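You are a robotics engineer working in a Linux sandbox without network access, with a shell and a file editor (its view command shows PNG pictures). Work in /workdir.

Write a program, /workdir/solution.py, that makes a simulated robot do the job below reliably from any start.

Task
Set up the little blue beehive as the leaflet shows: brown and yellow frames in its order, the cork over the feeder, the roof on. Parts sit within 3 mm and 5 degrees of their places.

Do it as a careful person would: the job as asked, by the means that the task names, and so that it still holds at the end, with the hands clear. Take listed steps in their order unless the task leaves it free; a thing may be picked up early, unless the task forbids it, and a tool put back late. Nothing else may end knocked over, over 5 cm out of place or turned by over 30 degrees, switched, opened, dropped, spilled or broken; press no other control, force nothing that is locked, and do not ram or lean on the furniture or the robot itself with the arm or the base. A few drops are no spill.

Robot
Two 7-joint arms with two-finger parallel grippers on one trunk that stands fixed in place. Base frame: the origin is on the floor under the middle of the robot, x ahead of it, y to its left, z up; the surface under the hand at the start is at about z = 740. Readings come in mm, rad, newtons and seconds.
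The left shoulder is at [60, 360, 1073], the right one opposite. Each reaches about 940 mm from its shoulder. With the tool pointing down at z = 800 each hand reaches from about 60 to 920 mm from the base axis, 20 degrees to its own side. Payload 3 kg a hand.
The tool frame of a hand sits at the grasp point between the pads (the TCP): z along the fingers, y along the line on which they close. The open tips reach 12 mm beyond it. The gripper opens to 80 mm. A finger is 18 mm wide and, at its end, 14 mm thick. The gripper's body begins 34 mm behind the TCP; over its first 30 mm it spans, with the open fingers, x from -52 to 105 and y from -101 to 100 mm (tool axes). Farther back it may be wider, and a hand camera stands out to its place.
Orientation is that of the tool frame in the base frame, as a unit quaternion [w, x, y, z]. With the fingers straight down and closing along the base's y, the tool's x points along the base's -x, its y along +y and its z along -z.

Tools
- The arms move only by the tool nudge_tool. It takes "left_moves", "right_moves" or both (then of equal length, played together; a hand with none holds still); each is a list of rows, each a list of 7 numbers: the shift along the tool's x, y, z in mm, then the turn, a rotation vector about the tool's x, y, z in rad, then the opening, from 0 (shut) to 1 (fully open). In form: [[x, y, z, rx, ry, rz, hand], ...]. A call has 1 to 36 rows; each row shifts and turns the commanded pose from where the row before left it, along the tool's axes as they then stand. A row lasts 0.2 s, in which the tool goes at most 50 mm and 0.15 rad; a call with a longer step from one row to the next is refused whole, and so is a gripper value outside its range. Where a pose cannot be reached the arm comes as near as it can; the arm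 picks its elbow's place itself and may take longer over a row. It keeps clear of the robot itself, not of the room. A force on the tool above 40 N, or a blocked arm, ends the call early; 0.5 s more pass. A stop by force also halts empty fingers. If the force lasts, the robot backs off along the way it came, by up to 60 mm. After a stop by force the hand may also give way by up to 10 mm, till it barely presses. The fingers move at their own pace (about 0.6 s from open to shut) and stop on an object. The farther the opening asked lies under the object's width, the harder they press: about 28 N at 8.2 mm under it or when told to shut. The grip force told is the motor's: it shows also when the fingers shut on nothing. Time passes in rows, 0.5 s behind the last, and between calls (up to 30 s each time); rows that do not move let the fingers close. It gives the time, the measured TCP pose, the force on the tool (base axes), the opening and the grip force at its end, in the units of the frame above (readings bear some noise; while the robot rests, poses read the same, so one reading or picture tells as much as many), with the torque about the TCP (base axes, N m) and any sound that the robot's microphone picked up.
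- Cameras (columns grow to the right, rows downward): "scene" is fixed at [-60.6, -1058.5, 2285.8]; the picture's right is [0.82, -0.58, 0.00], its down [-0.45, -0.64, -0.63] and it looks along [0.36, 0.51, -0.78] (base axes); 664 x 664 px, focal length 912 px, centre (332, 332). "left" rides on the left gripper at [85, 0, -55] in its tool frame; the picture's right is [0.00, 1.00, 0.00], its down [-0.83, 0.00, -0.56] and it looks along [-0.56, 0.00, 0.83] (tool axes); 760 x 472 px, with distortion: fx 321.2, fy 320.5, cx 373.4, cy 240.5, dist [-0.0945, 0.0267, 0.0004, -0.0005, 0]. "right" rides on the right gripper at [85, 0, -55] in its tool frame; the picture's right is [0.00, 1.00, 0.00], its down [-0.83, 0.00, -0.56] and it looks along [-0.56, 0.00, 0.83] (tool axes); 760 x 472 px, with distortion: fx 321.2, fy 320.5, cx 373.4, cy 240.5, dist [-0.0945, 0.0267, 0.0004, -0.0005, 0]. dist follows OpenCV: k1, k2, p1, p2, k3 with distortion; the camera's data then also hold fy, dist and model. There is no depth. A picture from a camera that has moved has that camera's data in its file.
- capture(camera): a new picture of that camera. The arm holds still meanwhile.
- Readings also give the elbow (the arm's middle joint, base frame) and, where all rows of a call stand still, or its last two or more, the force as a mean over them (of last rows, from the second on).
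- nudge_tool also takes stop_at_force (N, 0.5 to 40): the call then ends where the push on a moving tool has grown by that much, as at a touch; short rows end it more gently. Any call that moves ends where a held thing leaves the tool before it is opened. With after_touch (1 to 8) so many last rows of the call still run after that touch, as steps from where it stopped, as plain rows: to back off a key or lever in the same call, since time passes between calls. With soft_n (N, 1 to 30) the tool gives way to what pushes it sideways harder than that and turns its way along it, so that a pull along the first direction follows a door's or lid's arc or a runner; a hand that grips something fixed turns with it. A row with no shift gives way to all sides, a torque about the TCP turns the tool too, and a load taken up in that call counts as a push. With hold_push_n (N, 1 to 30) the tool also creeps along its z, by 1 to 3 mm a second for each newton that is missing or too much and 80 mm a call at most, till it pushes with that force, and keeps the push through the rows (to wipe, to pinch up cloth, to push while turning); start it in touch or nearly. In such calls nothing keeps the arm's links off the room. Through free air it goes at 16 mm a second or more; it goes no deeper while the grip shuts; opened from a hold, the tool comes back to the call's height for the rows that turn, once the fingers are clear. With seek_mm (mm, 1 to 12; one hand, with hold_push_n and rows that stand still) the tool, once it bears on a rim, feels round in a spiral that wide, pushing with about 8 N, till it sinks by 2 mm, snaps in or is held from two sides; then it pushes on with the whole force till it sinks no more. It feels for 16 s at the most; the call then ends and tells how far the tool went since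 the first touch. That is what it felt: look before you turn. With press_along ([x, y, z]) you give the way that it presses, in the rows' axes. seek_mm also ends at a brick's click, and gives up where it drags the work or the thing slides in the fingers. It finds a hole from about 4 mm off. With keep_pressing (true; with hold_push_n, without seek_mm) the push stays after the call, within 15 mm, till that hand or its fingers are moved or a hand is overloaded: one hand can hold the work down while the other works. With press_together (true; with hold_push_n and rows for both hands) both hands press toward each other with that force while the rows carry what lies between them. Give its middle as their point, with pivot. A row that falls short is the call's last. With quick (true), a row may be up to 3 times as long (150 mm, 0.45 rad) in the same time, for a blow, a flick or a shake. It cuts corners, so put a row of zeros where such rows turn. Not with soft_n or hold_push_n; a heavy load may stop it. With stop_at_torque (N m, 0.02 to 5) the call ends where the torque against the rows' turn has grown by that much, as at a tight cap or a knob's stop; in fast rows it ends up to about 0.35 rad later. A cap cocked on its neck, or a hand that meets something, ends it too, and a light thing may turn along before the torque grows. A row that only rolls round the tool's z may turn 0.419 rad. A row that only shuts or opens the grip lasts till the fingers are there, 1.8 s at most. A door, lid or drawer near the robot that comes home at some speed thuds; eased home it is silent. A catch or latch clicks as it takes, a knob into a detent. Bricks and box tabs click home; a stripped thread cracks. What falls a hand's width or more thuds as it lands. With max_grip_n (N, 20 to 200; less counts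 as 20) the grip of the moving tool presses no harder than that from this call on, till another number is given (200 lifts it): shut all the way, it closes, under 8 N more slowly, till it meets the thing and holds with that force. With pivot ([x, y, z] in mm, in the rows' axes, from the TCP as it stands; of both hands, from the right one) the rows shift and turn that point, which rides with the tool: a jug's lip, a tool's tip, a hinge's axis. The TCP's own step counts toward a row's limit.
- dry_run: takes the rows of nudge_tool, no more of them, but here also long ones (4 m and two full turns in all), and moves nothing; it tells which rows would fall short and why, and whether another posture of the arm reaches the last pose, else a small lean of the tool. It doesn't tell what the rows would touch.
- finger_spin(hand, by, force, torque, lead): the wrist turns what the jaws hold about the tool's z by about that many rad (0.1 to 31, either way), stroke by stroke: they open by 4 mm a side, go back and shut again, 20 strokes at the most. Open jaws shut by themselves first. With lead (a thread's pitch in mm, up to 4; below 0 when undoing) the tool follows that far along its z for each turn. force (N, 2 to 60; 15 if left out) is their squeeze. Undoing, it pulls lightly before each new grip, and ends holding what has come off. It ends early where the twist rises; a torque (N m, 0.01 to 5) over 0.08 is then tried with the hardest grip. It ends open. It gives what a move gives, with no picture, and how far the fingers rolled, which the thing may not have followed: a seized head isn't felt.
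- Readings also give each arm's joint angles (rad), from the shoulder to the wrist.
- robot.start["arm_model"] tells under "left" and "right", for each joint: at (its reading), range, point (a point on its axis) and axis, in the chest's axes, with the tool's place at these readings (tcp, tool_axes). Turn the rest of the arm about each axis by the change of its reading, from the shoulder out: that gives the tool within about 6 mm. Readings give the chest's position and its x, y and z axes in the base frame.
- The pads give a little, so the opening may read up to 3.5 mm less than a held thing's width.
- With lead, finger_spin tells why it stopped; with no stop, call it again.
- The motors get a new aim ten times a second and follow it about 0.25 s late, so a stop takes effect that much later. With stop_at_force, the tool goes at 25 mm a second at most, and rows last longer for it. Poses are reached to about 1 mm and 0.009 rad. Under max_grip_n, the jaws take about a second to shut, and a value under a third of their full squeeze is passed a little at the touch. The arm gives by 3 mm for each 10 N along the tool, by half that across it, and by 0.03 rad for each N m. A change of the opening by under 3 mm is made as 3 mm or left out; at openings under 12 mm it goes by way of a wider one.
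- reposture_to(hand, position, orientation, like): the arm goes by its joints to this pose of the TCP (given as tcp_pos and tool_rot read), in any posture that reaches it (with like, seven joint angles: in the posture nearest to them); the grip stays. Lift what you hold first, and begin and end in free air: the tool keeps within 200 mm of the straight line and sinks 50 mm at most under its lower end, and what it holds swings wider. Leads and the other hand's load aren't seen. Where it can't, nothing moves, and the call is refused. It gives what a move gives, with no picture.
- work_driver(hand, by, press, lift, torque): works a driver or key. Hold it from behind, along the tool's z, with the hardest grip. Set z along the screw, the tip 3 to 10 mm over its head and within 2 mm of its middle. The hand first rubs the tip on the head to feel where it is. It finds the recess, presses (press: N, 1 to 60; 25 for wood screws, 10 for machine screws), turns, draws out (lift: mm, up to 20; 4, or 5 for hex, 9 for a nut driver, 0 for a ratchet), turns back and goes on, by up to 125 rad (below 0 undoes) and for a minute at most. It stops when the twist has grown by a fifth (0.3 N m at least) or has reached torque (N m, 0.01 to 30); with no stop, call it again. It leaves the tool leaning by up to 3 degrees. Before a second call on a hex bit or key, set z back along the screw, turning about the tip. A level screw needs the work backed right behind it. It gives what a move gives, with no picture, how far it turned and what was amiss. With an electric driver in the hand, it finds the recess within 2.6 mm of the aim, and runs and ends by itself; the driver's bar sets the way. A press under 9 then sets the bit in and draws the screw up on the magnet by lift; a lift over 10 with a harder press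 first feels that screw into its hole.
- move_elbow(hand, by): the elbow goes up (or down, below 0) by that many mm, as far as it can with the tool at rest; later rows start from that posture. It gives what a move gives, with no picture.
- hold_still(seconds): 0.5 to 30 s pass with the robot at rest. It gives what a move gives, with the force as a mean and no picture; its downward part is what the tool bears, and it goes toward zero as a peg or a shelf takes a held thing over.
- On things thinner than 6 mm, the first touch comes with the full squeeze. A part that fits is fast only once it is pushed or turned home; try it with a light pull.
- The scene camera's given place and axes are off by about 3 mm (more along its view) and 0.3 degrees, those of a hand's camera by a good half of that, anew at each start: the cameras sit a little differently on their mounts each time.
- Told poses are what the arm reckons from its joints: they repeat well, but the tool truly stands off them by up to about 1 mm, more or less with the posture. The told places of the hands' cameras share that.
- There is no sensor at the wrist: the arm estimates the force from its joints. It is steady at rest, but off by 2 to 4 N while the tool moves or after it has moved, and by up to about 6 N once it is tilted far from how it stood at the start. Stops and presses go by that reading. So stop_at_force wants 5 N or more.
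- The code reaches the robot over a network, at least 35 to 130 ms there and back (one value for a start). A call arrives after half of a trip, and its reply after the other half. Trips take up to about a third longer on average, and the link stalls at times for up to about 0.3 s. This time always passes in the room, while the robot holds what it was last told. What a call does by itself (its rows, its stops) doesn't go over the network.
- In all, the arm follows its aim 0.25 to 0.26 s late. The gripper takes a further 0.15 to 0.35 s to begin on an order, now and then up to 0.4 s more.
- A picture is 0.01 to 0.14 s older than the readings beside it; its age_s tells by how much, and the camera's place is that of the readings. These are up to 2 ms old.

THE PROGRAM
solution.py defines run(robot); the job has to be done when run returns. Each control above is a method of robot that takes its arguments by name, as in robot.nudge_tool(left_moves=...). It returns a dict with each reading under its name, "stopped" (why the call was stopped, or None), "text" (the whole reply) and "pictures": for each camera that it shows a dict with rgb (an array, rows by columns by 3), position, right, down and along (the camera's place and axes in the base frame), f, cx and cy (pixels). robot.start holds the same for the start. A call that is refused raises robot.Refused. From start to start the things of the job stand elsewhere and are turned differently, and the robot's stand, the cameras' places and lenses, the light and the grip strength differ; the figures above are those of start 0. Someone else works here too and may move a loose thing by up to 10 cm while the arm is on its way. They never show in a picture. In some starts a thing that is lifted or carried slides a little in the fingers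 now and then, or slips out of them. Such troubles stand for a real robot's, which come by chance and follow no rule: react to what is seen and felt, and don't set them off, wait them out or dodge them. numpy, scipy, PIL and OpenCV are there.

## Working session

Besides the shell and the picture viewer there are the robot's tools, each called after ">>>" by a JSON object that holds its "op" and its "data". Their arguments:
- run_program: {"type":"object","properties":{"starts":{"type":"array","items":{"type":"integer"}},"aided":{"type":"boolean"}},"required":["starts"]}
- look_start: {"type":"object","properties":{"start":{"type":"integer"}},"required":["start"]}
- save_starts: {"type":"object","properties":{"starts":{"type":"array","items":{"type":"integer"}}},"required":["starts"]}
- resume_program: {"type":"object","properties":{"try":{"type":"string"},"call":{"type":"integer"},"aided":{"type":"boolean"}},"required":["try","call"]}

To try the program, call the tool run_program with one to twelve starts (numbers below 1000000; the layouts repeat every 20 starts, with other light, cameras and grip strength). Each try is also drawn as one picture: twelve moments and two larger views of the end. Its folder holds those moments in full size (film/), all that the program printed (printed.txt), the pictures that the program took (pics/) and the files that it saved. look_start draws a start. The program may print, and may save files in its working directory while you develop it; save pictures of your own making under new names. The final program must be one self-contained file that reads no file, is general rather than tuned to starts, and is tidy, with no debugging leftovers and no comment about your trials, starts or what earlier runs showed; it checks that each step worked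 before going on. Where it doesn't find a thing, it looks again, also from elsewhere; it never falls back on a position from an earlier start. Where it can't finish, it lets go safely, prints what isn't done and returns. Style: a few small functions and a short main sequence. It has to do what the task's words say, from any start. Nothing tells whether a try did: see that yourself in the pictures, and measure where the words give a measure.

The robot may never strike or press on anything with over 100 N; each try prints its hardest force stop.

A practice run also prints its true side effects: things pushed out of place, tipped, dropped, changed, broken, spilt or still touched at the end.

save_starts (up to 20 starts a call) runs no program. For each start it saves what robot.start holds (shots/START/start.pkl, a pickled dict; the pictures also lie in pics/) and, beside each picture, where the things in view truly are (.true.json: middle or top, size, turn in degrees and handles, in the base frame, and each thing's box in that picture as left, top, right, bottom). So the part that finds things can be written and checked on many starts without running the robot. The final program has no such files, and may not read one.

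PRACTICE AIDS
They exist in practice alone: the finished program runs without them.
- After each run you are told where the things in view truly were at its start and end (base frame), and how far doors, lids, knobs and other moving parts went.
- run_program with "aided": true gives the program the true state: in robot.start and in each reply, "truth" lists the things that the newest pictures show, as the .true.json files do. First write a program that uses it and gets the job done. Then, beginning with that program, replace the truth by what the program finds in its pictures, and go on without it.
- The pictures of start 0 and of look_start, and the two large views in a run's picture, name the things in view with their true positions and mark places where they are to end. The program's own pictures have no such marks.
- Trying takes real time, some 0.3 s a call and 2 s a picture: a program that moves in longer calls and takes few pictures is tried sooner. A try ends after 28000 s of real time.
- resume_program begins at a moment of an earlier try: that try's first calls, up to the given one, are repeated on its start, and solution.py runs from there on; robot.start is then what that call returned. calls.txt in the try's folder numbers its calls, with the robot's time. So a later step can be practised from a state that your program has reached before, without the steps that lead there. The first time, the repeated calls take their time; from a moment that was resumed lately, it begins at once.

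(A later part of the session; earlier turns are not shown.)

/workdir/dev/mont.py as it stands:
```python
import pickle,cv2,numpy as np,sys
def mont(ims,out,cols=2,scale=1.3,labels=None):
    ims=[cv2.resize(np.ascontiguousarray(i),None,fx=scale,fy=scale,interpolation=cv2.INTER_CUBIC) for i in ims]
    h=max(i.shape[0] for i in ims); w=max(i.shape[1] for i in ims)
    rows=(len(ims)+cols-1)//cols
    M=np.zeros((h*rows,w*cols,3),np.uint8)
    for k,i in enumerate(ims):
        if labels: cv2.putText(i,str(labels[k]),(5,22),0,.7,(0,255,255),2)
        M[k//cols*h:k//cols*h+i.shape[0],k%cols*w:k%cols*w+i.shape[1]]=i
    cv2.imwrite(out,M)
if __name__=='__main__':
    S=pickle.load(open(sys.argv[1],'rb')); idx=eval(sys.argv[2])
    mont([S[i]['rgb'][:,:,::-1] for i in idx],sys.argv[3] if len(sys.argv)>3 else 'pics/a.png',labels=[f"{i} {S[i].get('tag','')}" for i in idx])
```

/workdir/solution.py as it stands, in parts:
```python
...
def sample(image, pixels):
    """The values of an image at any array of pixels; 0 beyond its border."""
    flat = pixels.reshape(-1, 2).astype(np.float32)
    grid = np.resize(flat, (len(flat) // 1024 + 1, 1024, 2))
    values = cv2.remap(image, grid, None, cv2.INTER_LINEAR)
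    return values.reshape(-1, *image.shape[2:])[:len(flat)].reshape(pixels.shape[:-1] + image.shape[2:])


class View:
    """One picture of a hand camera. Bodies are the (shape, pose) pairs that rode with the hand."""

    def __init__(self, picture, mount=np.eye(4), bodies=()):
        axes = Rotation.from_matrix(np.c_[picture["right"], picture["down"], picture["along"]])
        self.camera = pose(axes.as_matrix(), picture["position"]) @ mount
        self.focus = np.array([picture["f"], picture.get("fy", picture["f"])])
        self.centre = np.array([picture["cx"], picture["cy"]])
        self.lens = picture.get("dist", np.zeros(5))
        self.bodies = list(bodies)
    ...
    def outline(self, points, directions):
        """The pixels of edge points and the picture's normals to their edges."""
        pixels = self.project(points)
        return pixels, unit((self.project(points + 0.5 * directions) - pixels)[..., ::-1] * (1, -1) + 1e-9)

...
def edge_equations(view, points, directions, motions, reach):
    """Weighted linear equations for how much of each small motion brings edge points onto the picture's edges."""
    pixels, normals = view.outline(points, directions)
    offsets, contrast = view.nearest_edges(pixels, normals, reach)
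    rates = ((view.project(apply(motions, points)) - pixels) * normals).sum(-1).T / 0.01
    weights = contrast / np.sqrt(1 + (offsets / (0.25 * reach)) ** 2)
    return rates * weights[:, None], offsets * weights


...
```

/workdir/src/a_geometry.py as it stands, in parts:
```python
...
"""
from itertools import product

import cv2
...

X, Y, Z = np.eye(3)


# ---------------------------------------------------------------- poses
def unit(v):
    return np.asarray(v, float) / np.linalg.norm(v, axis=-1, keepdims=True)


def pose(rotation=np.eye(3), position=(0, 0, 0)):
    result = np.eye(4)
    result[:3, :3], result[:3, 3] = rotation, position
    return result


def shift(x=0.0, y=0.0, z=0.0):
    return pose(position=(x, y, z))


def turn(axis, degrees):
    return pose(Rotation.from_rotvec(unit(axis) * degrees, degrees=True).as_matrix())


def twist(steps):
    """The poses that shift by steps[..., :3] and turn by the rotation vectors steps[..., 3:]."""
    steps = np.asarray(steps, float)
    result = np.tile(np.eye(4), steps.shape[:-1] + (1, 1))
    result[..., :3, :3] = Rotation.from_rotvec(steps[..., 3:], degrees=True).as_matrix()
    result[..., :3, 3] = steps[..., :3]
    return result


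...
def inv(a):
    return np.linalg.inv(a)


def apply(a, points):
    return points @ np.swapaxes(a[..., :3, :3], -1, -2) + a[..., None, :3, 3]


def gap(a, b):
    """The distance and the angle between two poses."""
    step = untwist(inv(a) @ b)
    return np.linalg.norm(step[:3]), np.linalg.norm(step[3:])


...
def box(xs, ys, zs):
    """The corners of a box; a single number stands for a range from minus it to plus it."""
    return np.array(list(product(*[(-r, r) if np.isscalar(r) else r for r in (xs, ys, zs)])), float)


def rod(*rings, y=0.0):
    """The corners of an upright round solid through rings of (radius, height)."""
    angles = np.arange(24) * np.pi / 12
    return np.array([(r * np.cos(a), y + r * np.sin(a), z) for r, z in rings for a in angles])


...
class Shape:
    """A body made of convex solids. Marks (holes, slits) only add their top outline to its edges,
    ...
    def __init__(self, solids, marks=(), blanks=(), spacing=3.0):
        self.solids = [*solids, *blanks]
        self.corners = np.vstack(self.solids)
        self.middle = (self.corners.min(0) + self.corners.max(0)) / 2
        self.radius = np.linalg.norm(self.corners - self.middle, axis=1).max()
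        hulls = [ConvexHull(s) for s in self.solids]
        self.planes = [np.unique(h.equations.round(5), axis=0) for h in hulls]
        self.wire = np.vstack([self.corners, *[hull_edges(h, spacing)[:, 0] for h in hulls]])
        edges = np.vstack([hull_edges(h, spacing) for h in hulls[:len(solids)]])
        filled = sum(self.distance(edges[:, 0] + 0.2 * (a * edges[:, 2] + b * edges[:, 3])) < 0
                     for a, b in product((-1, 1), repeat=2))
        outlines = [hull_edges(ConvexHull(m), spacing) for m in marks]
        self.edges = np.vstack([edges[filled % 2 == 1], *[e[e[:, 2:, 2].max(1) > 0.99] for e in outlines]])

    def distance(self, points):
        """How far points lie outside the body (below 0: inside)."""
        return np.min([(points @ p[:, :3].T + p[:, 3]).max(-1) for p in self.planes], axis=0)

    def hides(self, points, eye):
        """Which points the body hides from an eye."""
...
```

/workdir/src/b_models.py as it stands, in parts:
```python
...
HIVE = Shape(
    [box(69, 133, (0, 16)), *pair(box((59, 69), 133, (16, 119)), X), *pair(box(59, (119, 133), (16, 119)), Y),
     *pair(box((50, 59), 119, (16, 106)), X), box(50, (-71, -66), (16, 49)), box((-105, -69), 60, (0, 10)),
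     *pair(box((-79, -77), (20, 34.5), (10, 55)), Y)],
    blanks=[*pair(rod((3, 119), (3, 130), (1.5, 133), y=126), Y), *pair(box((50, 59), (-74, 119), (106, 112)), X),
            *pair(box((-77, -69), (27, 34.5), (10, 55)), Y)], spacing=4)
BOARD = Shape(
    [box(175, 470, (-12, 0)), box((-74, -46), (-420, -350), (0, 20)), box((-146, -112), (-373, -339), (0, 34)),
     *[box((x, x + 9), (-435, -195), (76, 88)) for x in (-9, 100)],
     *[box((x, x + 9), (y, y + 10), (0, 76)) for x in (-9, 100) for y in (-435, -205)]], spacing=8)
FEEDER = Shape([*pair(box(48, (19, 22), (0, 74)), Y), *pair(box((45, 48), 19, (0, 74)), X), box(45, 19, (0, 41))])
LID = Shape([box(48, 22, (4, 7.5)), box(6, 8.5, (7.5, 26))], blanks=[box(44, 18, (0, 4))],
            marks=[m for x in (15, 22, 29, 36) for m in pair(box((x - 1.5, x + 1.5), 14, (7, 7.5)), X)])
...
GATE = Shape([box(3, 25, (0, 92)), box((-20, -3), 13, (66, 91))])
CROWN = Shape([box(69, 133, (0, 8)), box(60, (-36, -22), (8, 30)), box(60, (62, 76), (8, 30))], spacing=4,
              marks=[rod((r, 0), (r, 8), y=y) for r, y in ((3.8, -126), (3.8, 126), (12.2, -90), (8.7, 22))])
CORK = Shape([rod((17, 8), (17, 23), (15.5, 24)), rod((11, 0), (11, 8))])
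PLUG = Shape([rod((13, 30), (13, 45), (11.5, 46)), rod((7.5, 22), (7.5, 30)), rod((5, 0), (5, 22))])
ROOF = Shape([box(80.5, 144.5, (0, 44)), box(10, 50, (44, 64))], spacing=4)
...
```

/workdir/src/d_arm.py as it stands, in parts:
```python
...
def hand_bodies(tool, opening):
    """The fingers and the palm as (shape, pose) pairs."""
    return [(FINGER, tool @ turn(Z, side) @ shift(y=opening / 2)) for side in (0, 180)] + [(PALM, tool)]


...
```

View /workdir/pics/a.png

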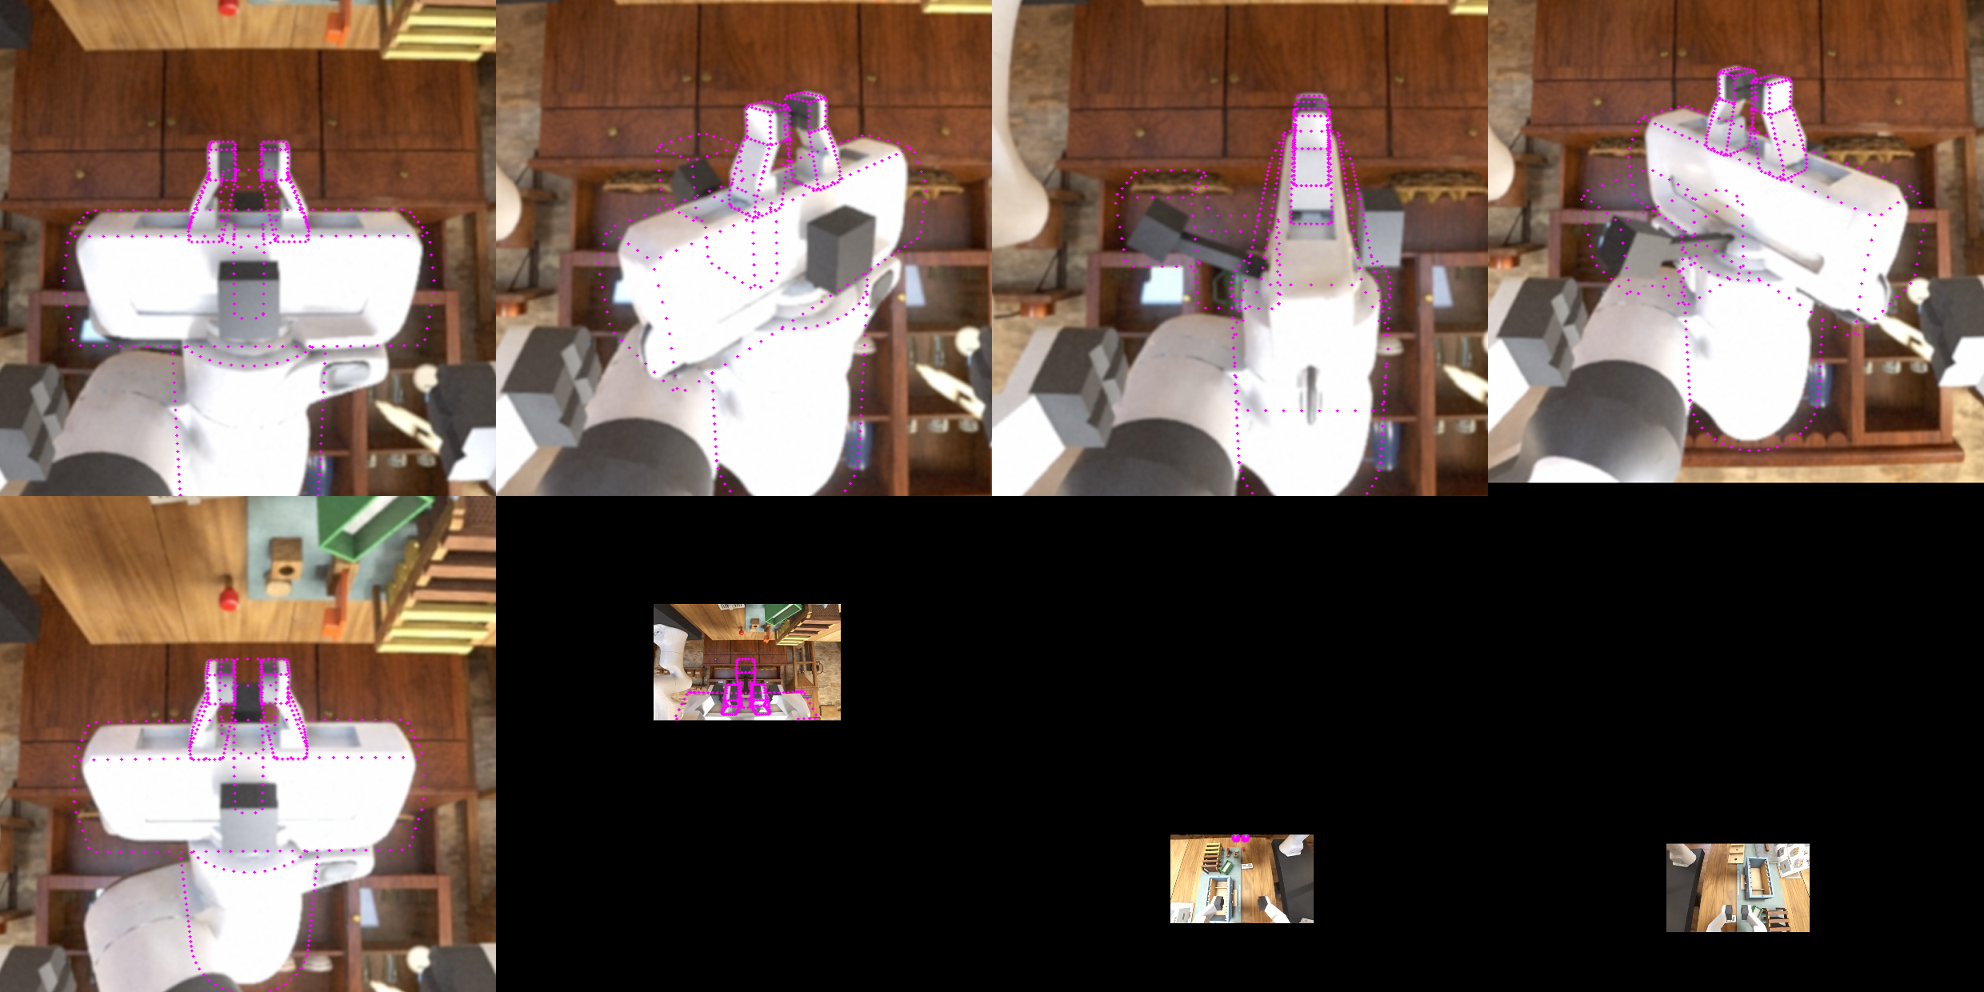

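```bash
cd /workdir
python3 - <<'E'
import re
s=open('src/a_geometry.py').read()
s=s.replace("from itertools import product\n","from functools import cached_property\nfrom itertools import product\n")
s=s.replace("X, Y, Z = np.eye(3)\n","X, Y, Z = np.eye(3)\nTABLE = 740\n")
s=s.replace('''def gap(a, b):''','''def about(frame, motions):
    """Motions given along the axes of a frame, as motions in the room."""
    return frame @ motions @ inv(frame)


def gap(a, b):''')
s=s.replace("""    result[..., :3, :3] = Rotation.from_rotvec(steps[..., 3:], degrees=True).as_matrix()
""","""    turns = Rotation.from_rotvec(steps[..., 3:].reshape(-1, 3), degrees=True).as_matrix()
    result[..., :3, :3] = turns.reshape(steps.shape[:-1] + (3, 3))
""")
open('src/a_geometry.py','w').write(s)
s=open('src/b_models.py').read()
s=s[:s.index("PALM =")]+'''PALM = Shape([np.vstack([box(17, 97, (-36, -35)), box(21, 103, (-60, -48)), box(31, 101, (-100, -88))]),
              rod((47, -100), (55, -260))], spacing=6)
FITTINGS = Shape([box((-53, -25), 16, (-98, -53)), box((68, 106), 16, (-82, -42)), box((20, 70), 8, (-105, -62))],
                 spacing=6)
'''
open('src/b_models.py','w').write(s)
E
cat > src/c_vision.py <<'E'


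# ---------------------------------------------------------------- seeing

def sample(image, pixels):
    """The values of an image at any array of pixels; 0 beyond its border."""
    flat = pixels.reshape(-1, 2).astype(np.float32)
    grid = np.resize(flat, (len(flat) // 1024 + 1, 1024, 2))
    values = cv2.remap(image, grid, None, cv2.INTER_LINEAR)
    return values.reshape(-1, *image.shape[2:])[:len(flat)].reshape(pixels.shape[:-1] + image.shape[2:])


def clarity(gx, gy, nx, ny):
    """How clearly, from 0 to 1, colour slopes (gx, gy) show an edge with the normal (nx, ny)."""
    across, along = (np.sqrt(np.einsum("...c,...c", g, g)) for g in (gx * nx + gy * ny, gx * ny - gy * nx))
    strength = np.maximum(across - 1.5 * along, 0)
    return strength / (strength + 0.04)


class View:
    """One picture of a hand camera. Bodies are the (shape, pose) pairs that rode with the hand."""

    def __init__(self, picture, mount=np.eye(4), bodies=()):
        axes = Rotation.from_matrix(np.c_[picture["right"], picture["down"], picture["along"]])
        self.told = pose(axes.as_matrix(), picture["position"])
        self.camera = self.told @ mount
        self.focus = np.array([picture["f"], picture.get("fy", picture["f"])])
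        self.centre = np.array([picture["cx"], picture["cy"]])
        self.size = np.array(picture["rgb"].shape[1::-1])
        self.lens = picture.get("dist", np.zeros(5))
        self.bodies = list(bodies)
        self.rgb = cv2.GaussianBlur(np.float32(picture["rgb"]), (0, 0), 0.8)
        self.hsv = cv2.cvtColor(self.rgb / 255, cv2.COLOR_RGB2HSV)
        self.slopes = [cv2.Sobel(np.log(self.rgb + 40), -1, dx, 1 - dx, scale=1 / 8) for dx in (1, 0)]

    def project(self, points):
        local = (points - self.camera[:3, 3]) @ self.camera[:3, :3]
        flat = np.clip(local[..., :2] / np.maximum(local[..., 2:], 1), -2, 2)
        x, y = flat[..., 0], flat[..., 1]
        k1, k2, p1, p2, k3 = self.lens
        r = x * x + y * y
        gain = 1 + r * (k1 + r * (k2 + r * k3)) + 2 * p1 * y + 2 * p2 * x
        return np.stack([x * gain + p2 * r, y * gain + p1 * r], -1) * self.focus + self.centre

    def covers(self, pixels):
        return ((pixels > 4) & (pixels < self.size - 5)).all(-1)

    def outline(self, points, directions):
        """The pixels of edge points and the picture's normals to their edges."""
        pixels = self.project(points)
        return pixels, unit((self.project(points + 0.5 * directions) - pixels)[..., ::-1] * (1, -1) + 1e-9)

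    def facing(self, edges, places):
        """Which of a shape's edges are turned to the camera, for one pose or an array of them."""
        points, directions, first, second = edges.transpose(1, 0, 2)
        sight = unit((inv(places) @ self.camera)[..., None, :3, 3] - points)
        a, b = (first * sight).sum(-1) > 0, (second * sight).sum(-1) > 0
        return np.where((first * second).sum(-1) < 0.5, a | b, a != b) & (abs((directions * sight).sum(-1)) < 0.97)

    def edges_of(self, shape, place, others=()):
        """The edge points of a shape that show in this view, and their directions, in the shape's axes."""
        points = apply(place, shape.edges[:, 0])
        seen = self.facing(shape.edges, place) & self.covers(self.project(points))
        for body, at in [(shape, place), *others, *self.bodies]:
            seen[seen] = ~body.hides(apply(inv(at), points[seen]), (inv(at) @ self.camera)[:3, 3])
        return shape.edges[seen, 0], shape.edges[seen, 1]

    def nearest_edges(self, pixels, normals, reach):
        """For each pixel, the offset along its normal to the likeliest edge, and that edge's clarity."""
        offsets = np.arange(-reach - 0.5, reach + 0.6, 0.5)
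        line = pixels[:, None] + offsets[:, None] * normals[:, None]
        lines = line + np.multiply.outer((-1.2, 0, 1.2), normals[:, None, ::-1] * (1, -1))
        profile = clarity(*(sample(s, lines) for s in self.slopes), *normals.T[:, :, None, None]).mean(0)
        before, here, after = profile[:, :-2], profile[:, 1:-1], profile[:, 2:]
        peaks = here * (here >= before) * (here > after)
        best = np.arange(len(pixels)), (peaks * np.exp(-(offsets[1:-1] / reach) ** 2)).argmax(1)
        fine = (after - before)[best] / np.maximum((2 * here - before - after)[best], 1e-6) / 4
        return offsets[1:-1][best[1]] + np.clip(fine, -0.25, 0.25), peaks[best]

    def tinted(self, colour):
        """1 at and beside the pixels of a colour, given as ranges of hue, saturation and value; else 0."""
        low, high = np.transpose(colour)
        inside = ((self.hsv[..., 0] - low[0]) % 360 <= high[0] - low[0]) & (
            (self.hsv[..., 1:] >= low[1:]) & (self.hsv[..., 1:] <= high[1:])).all(-1)
        return cv2.dilate(cv2.erode(np.float32(inside), np.ones((3, 3))), np.ones((9, 9)))

    @cached_property
    def edges_by_direction(self):
        normals = np.float32([(np.cos(a), np.sin(a)) for a in np.arange(8) * np.pi / 8])
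        return np.dstack([clarity(*self.slopes, nx, ny) for nx, ny in normals])

    def rough_judge(self, thing, blur, count):
        """A quick score for arrays of poses, from some edge points that may be off by blur pixels."""
        maps = self.edges_by_direction * self.tinted(thing.colour)[..., None]
        maps = cv2.GaussianBlur(cv2.dilate(maps, np.ones((2 * round(blur / 2) + 1,) * 2)), (0, 0), blur / 2)
        edges = RANDOM.permutation(thing.shape.edges)[:count]

        def judge(places):
            pixels, normals = self.outline(apply(places, edges[:, 0]), edges[:, 1] @ places[..., :3, :3].mT)
            column, row = np.moveaxis(np.clip(pixels.round().astype(int), 0, self.size - 1), -1, 0)
            direction = np.round(np.arctan2(normals[..., 1], normals[..., 0]) * 8 / np.pi).astype(int) % 8
            return ((maps[row, column, direction] - 0.15) * self.covers(pixels) * self.facing(edges, places)).sum(-1)
        return judge


NUDGES = twist(0.01 * np.eye(6))
RANDOM = np.random.default_rng(0)


def edge_equations(view, place, edges, motions, reach):
    """Weighted linear equations for how much of each small motion brings edge points onto the picture's edges."""
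    points = apply(place, edges[0])
    pixels, normals = view.outline(points, edges[1] @ place[:3, :3].T)
    offsets, strengths = view.nearest_edges(pixels, normals, reach)
    rates = ((view.project(apply(motions, points)) - pixels) * normals).sum(-1).T / 0.01
    return np.c_[rates, offsets] * (strengths / np.sqrt(1 + (offsets / (0.25 * reach)) ** 2))[:, None]


def solve(equations):
    rows = np.vstack(equations)
    return np.linalg.lstsq(rows[:, :-1], rows[:, -1], rcond=None)[0]


def fit(shape, start, views, others, spread, frame):
    """The pose near start at which a shape's edges lie on those of the views. Spread tells, for the
    three shifts and the three turns along the axes of a frame, how far off start may be."""
    total, place, stiffness = np.zeros(6), start, 1.5 / np.maximum(spread, 0.01)
    for reach in (6, 4, 2.5, 2):
        seen = [view.edges_of(shape, place, others) for view in views]
        for _ in range(2):
            equations = [edge_equations(view, place, edges, about(frame, NUDGES), reach)
                         for view, edges in zip(views, seen) if len(edges[0])]
            total += solve([*equations, np.c_[np.diag(stiffness), -stiffness * total]])
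            place = about(frame, twist(total)) @ start
    return place


def support(thing, place, views, others):
    """For each edge point of a thing that should show, how well the views bear it out, from 0 to 1."""
    values = [np.zeros(0)]
    for view in views:
        points, directions = view.edges_of(thing.shape, place, others)
        if len(points):
            pixels, normals = view.outline(apply(place, points), directions @ place[:3, :3].T)
            offsets, strengths = view.nearest_edges(pixels, normals, 2)
            values.append(strengths * np.exp(-(offsets / 1.5) ** 2) * sample(view.tinted(thing.colour), pixels))
    return np.hstack(values)


def distinct(thing, places, scores, count, apart):
    """The best few poses, leaving out those that put the thing nearly where a better one does."""
    places, kept = places[np.argsort(-scores)[:60 * count]], []
    while len(places) and len(kept) < count:
        kept.append(places[0])
        corners = apply(places, thing.shape.bounds)
        places = places[np.linalg.norm(corners - corners[0], axis=-1).max(1) > apart]
    return np.array(kept)


def roam(thing, guesses, views, spread, frame=None):
    """A few poses that roughly explain the views, got by letting the best guesses wander."""
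    def judge(blur, count):
        scales = [v.focus[0] / np.median(np.linalg.norm(guesses[:, :3, 3] - v.camera[:3, 3], axis=1)) for v in views]
        judges = [v.rough_judge(thing, min(blur * scale, 12), count) for v, scale in zip(views, scales)]
        return lambda places: sum(j(places) for j in judges)

    score = judge(7, 90)
    scores = np.hstack([score(part) for part in np.array_split(guesses, len(guesses) // 2000 + 1)])
    places = distinct(thing, guesses, scores, 40, 10)
    for blur, size in ((4, 0.8), (2, 0.35)):
        score = judge(blur, 160)
        for _ in range(4):
            steps = twist(RANDOM.normal(size=(len(places), 30, 6)) * spread * np.linspace(0, size, 30)[:, None])
            tries = places[:, None] @ steps if frame is None else about(frame, steps) @ places[:, None]
            places = tries[np.arange(len(places)), score(tries).argmax(1)]
        places = distinct(thing, places, score(places), round(4 * blur), 5)
    return places
E
sed -i 's/        self.middle = (self.corners.min(0) + self.corners.max(0)) \/ 2/        self.bounds = box(*zip(self.corners.min(0), self.corners.max(0)))\n        self.middle = self.bounds.mean(0)/' src/a_geometry.py
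cat > dev/det.py <<'E'
from lib import *
import time
from types import SimpleNamespace as NS
I=np.eye(4)
K={'hive body':NS(shape=HIVE,colour=((185,245),(.15,1),(.08,1)),rests=[I],turns=1),
'hive feeder':NS(shape=FEEDER,colour=((65,150),(.3,1),(.08,1)),rests=[I],turns=2),
'feeder lid':NS(shape=LID,colour=((0,360),(0,.35),(.35,1)),rests=[I],turns=2),
'entrance gate':NS(shape=GATE,colour=((4,24),(.5,1),(.3,1)),rests=[I,turn(Y,-78),turn(Y,90),turn(Y,-55),turn(Y,-55)@turn(Z,0),turn(Y,-90)@turn(Z,55),turn(Y,-90)@turn(Z,-55)],turns=1),
'cork bung':NS(shape=CORK,colour=((24,48),(.25,.7),(.25,1)),rests=[I],turns=24),
'queen cell plug':NS(shape=PLUG,colour=((-20,10),(.25,1),(.2,1)),rests=[I,turn(Y,80)],turns=1),
'crown board':NS(shape=CROWN,colour=((24,65),(.1,.65),(.3,1)),rests=[I],turns=1),
'hive roof':NS(shape=ROOF,colour=((0,360),(0,.3),(.3,1)),rests=[I],turns=2)}
def guesses(t,views,lo,hi):
    step=np.clip(t.shape.radius/9,4,9)
    spots=np.array(list(product(np.arange(lo[0],hi[0],step),np.arange(lo[1],hi[1],step),[0])))
    out=[]
    for r in t.rests:
        c=apply(r,t.shape.corners); mid=apply(r,t.shape.middle[None])[0]; up=TABLE+6-c[:,2].min()
        S=spots+[0,0,up+mid[2]]
        ok=sum(sample(v.tinted(t.colour),v.project(S))>0.5 for v in views)>=np.maximum(1,sum(v.covers(v.project(S)) for v in views)/2) if t.shape.radius<100 else np.ones(len(S),bool)
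        yaws=np.arange(0,360/t.turns,np.degrees(1.5*step/t.shape.radius))
        P=np.array([turn(Z,a)@shift(*-mid)@r for a in yaws])
        out.append((twist(np.c_[S[ok],0*S[ok]])[:,None]@P).reshape(-1,4,4))
    return np.vstack(out)
def find(t,G,views,others):
    ang=np.degrees(4/t.shape.radius); spread=np.array([4,4,4,ang,ang,ang])
    c=[fit(t.shape,p,views,others,spread,p) for p in roam(t,G,views,spread)]
    sup=[support(t,p,views,others) for p in c]
    def sunk(p):
        w=apply(p,t.shape.wire); return max(0,-min(w[:,2].min()-TABLE,*[s.distance(apply(inv(q),w)).min() for s,q in others],0)-3)
    sc=[(s-.2).sum()*np.exp(-sunk(p)/8) for s,p in zip(sup,c)]
    o=np.argsort(sc)[::-1]
    return c[o[0]],[(round(sc[i]),round(sup[i].mean(),2)) for i in o[:3]]
if __name__=='__main__':
  for f in sys.argv[1:]:
    S=pickle.load(open(f+'/shots.pkl','rb')); T={t['name']:t for s in S for t in s['truth'] if 'centre' in t}
    V=[View(s,I,hand_bodies(s['tcp'],s['width'])) for s in S]; others=[]; ims=[]; P={}
    for n,t in K.items():
        t0=time.time()
        vs=[V[i] for i in ((1,16) if 'body' in n else (15,16) if n in('crown board','hive roof') else (0,1))]
        lo,hi=((550,-200),(850,220)) if 'body' in n else ((400,100),(950,600)) if n in('crown board','hive roof') else ((380,-680),(900,100))
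        G=guesses(t,vs,lo,hi); p,info=find(t,G,vs,others)
        e=apply(p,t.shape.middle[None])[0]-T[n]['centre']
        print(f[-7:],n,len(G),f'{time.time()-t0:.1f}s',e.round(0),'tilt',round(np.degrees(np.arccos(p[2,2]))),T[n]['tilt'],info)
        others.append((t.shape,p)); P[n]=p
        if 'body' in n: others.append((BOARD,p@shift(40)))
E
cd dev && timeout 550 python3 det.py ../runs/006_start0 ../runs/006_start14
```

```text
_start0 hive body 129438 16.0s [35. -3.  4.] tilt 0 0 [(198, np.float64(0.35)), (167, np.float64(0.32)), (154, np.float64(0.31))]
_start0 hive feeder 3572 3.0s [-1. -2. -3.] tilt 8 8 [(116, np.float64(0.47)), (114, np.float64(0.47)), (110, np.float64(0.48))]
_start0 feeder lid 84227 9.8s [-2.  1.  3.] tilt 10 16 [(122, np.float64(0.56)), (101, np.float64(0.61)), (96, np.float64(0.5))]
_start0 entrance gate 156864 16.2s [-3.  1.  2.] tilt 58 54 [(108, np.float64(0.57)), (105, np.float64(0.57)), (91, np.float64(0.58))]
_start0 cork bung 15202 3.6s [-1.  4.  3.] tilt 14 0 [(10, np.float64(0.59)), (7, np.float64(0.44)), (6, np.float64(0.37))]
_start0 queen cell plug 5778 2.8s [-4. -1. -1.] tilt 10 0 [(17, np.float64(0.53)), (17, np.float64(0.48)), (14, np.float64(0.45))]
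_start0 crown board 246512 25.7s [-0. -1.  4.] tilt 0 0 [(343, np.float64(0.66)), (342, np.float64(0.66)), (342, np.float64(0.66))]
_start0 hive roof 138880 15.3s [ 0. -2.  4.] tilt 1 0 [(266, np.float64(0.55)), (265, np.float64(0.55)), (259, np.float64(0.55))]
start14 hive body 129438 16.0s [34. -1.  3.] tilt 0 0 [(119, np.float64(0.29)), (79, np.float64(0.26)), (70, np.float64(0.24))]
start14 hive feeder 4769 3.2s [-1.  2. -1.] tilt 8 9 [(81, np.float64(0.41)), (76, np.float64(0.39)), (64, np.float64(0.37))]
start14 feeder lid 78014 9.5s [-0.  4.  6.] tilt 15 10 [(69, np.float64(0.46)), (23, np.float64(0.42)), (14, np.float64(0.37))]
start14 entrance gate 418000 40.0s [-2.  1.  1.] tilt 90 90 [(105, np.float64(0.5)), (105, np.float64(0.5)), (102, np.float64(0.49))]
start14 cork bung 17278 3.8s [-1.  1. -3.] tilt 3 0 [(14, np.float64(0.49)), (13, np.float64(0.5)), (12, np.float64(0.37))]
start14 queen cell plug 8073 3.0s [-1. -1.  1.] tilt 2 0 [(26, np.float64(0.58)), (23, np.float64(0.58)), (22, np.float64(0.58))]
start14 crown board 246512 26.1s [-3. -1.  1.] tilt 1 0 [(399, np.float64(0.6)), (398, np.float64(0.59)), (392, np.float64(0.6))]
start14 hive roof 138880 16.1s [-2. -2.  1.] tilt 0 0 [(214, np.float64(0.55)), (214, np.float64(0.56)), (214, np.float64(0.56))]
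```

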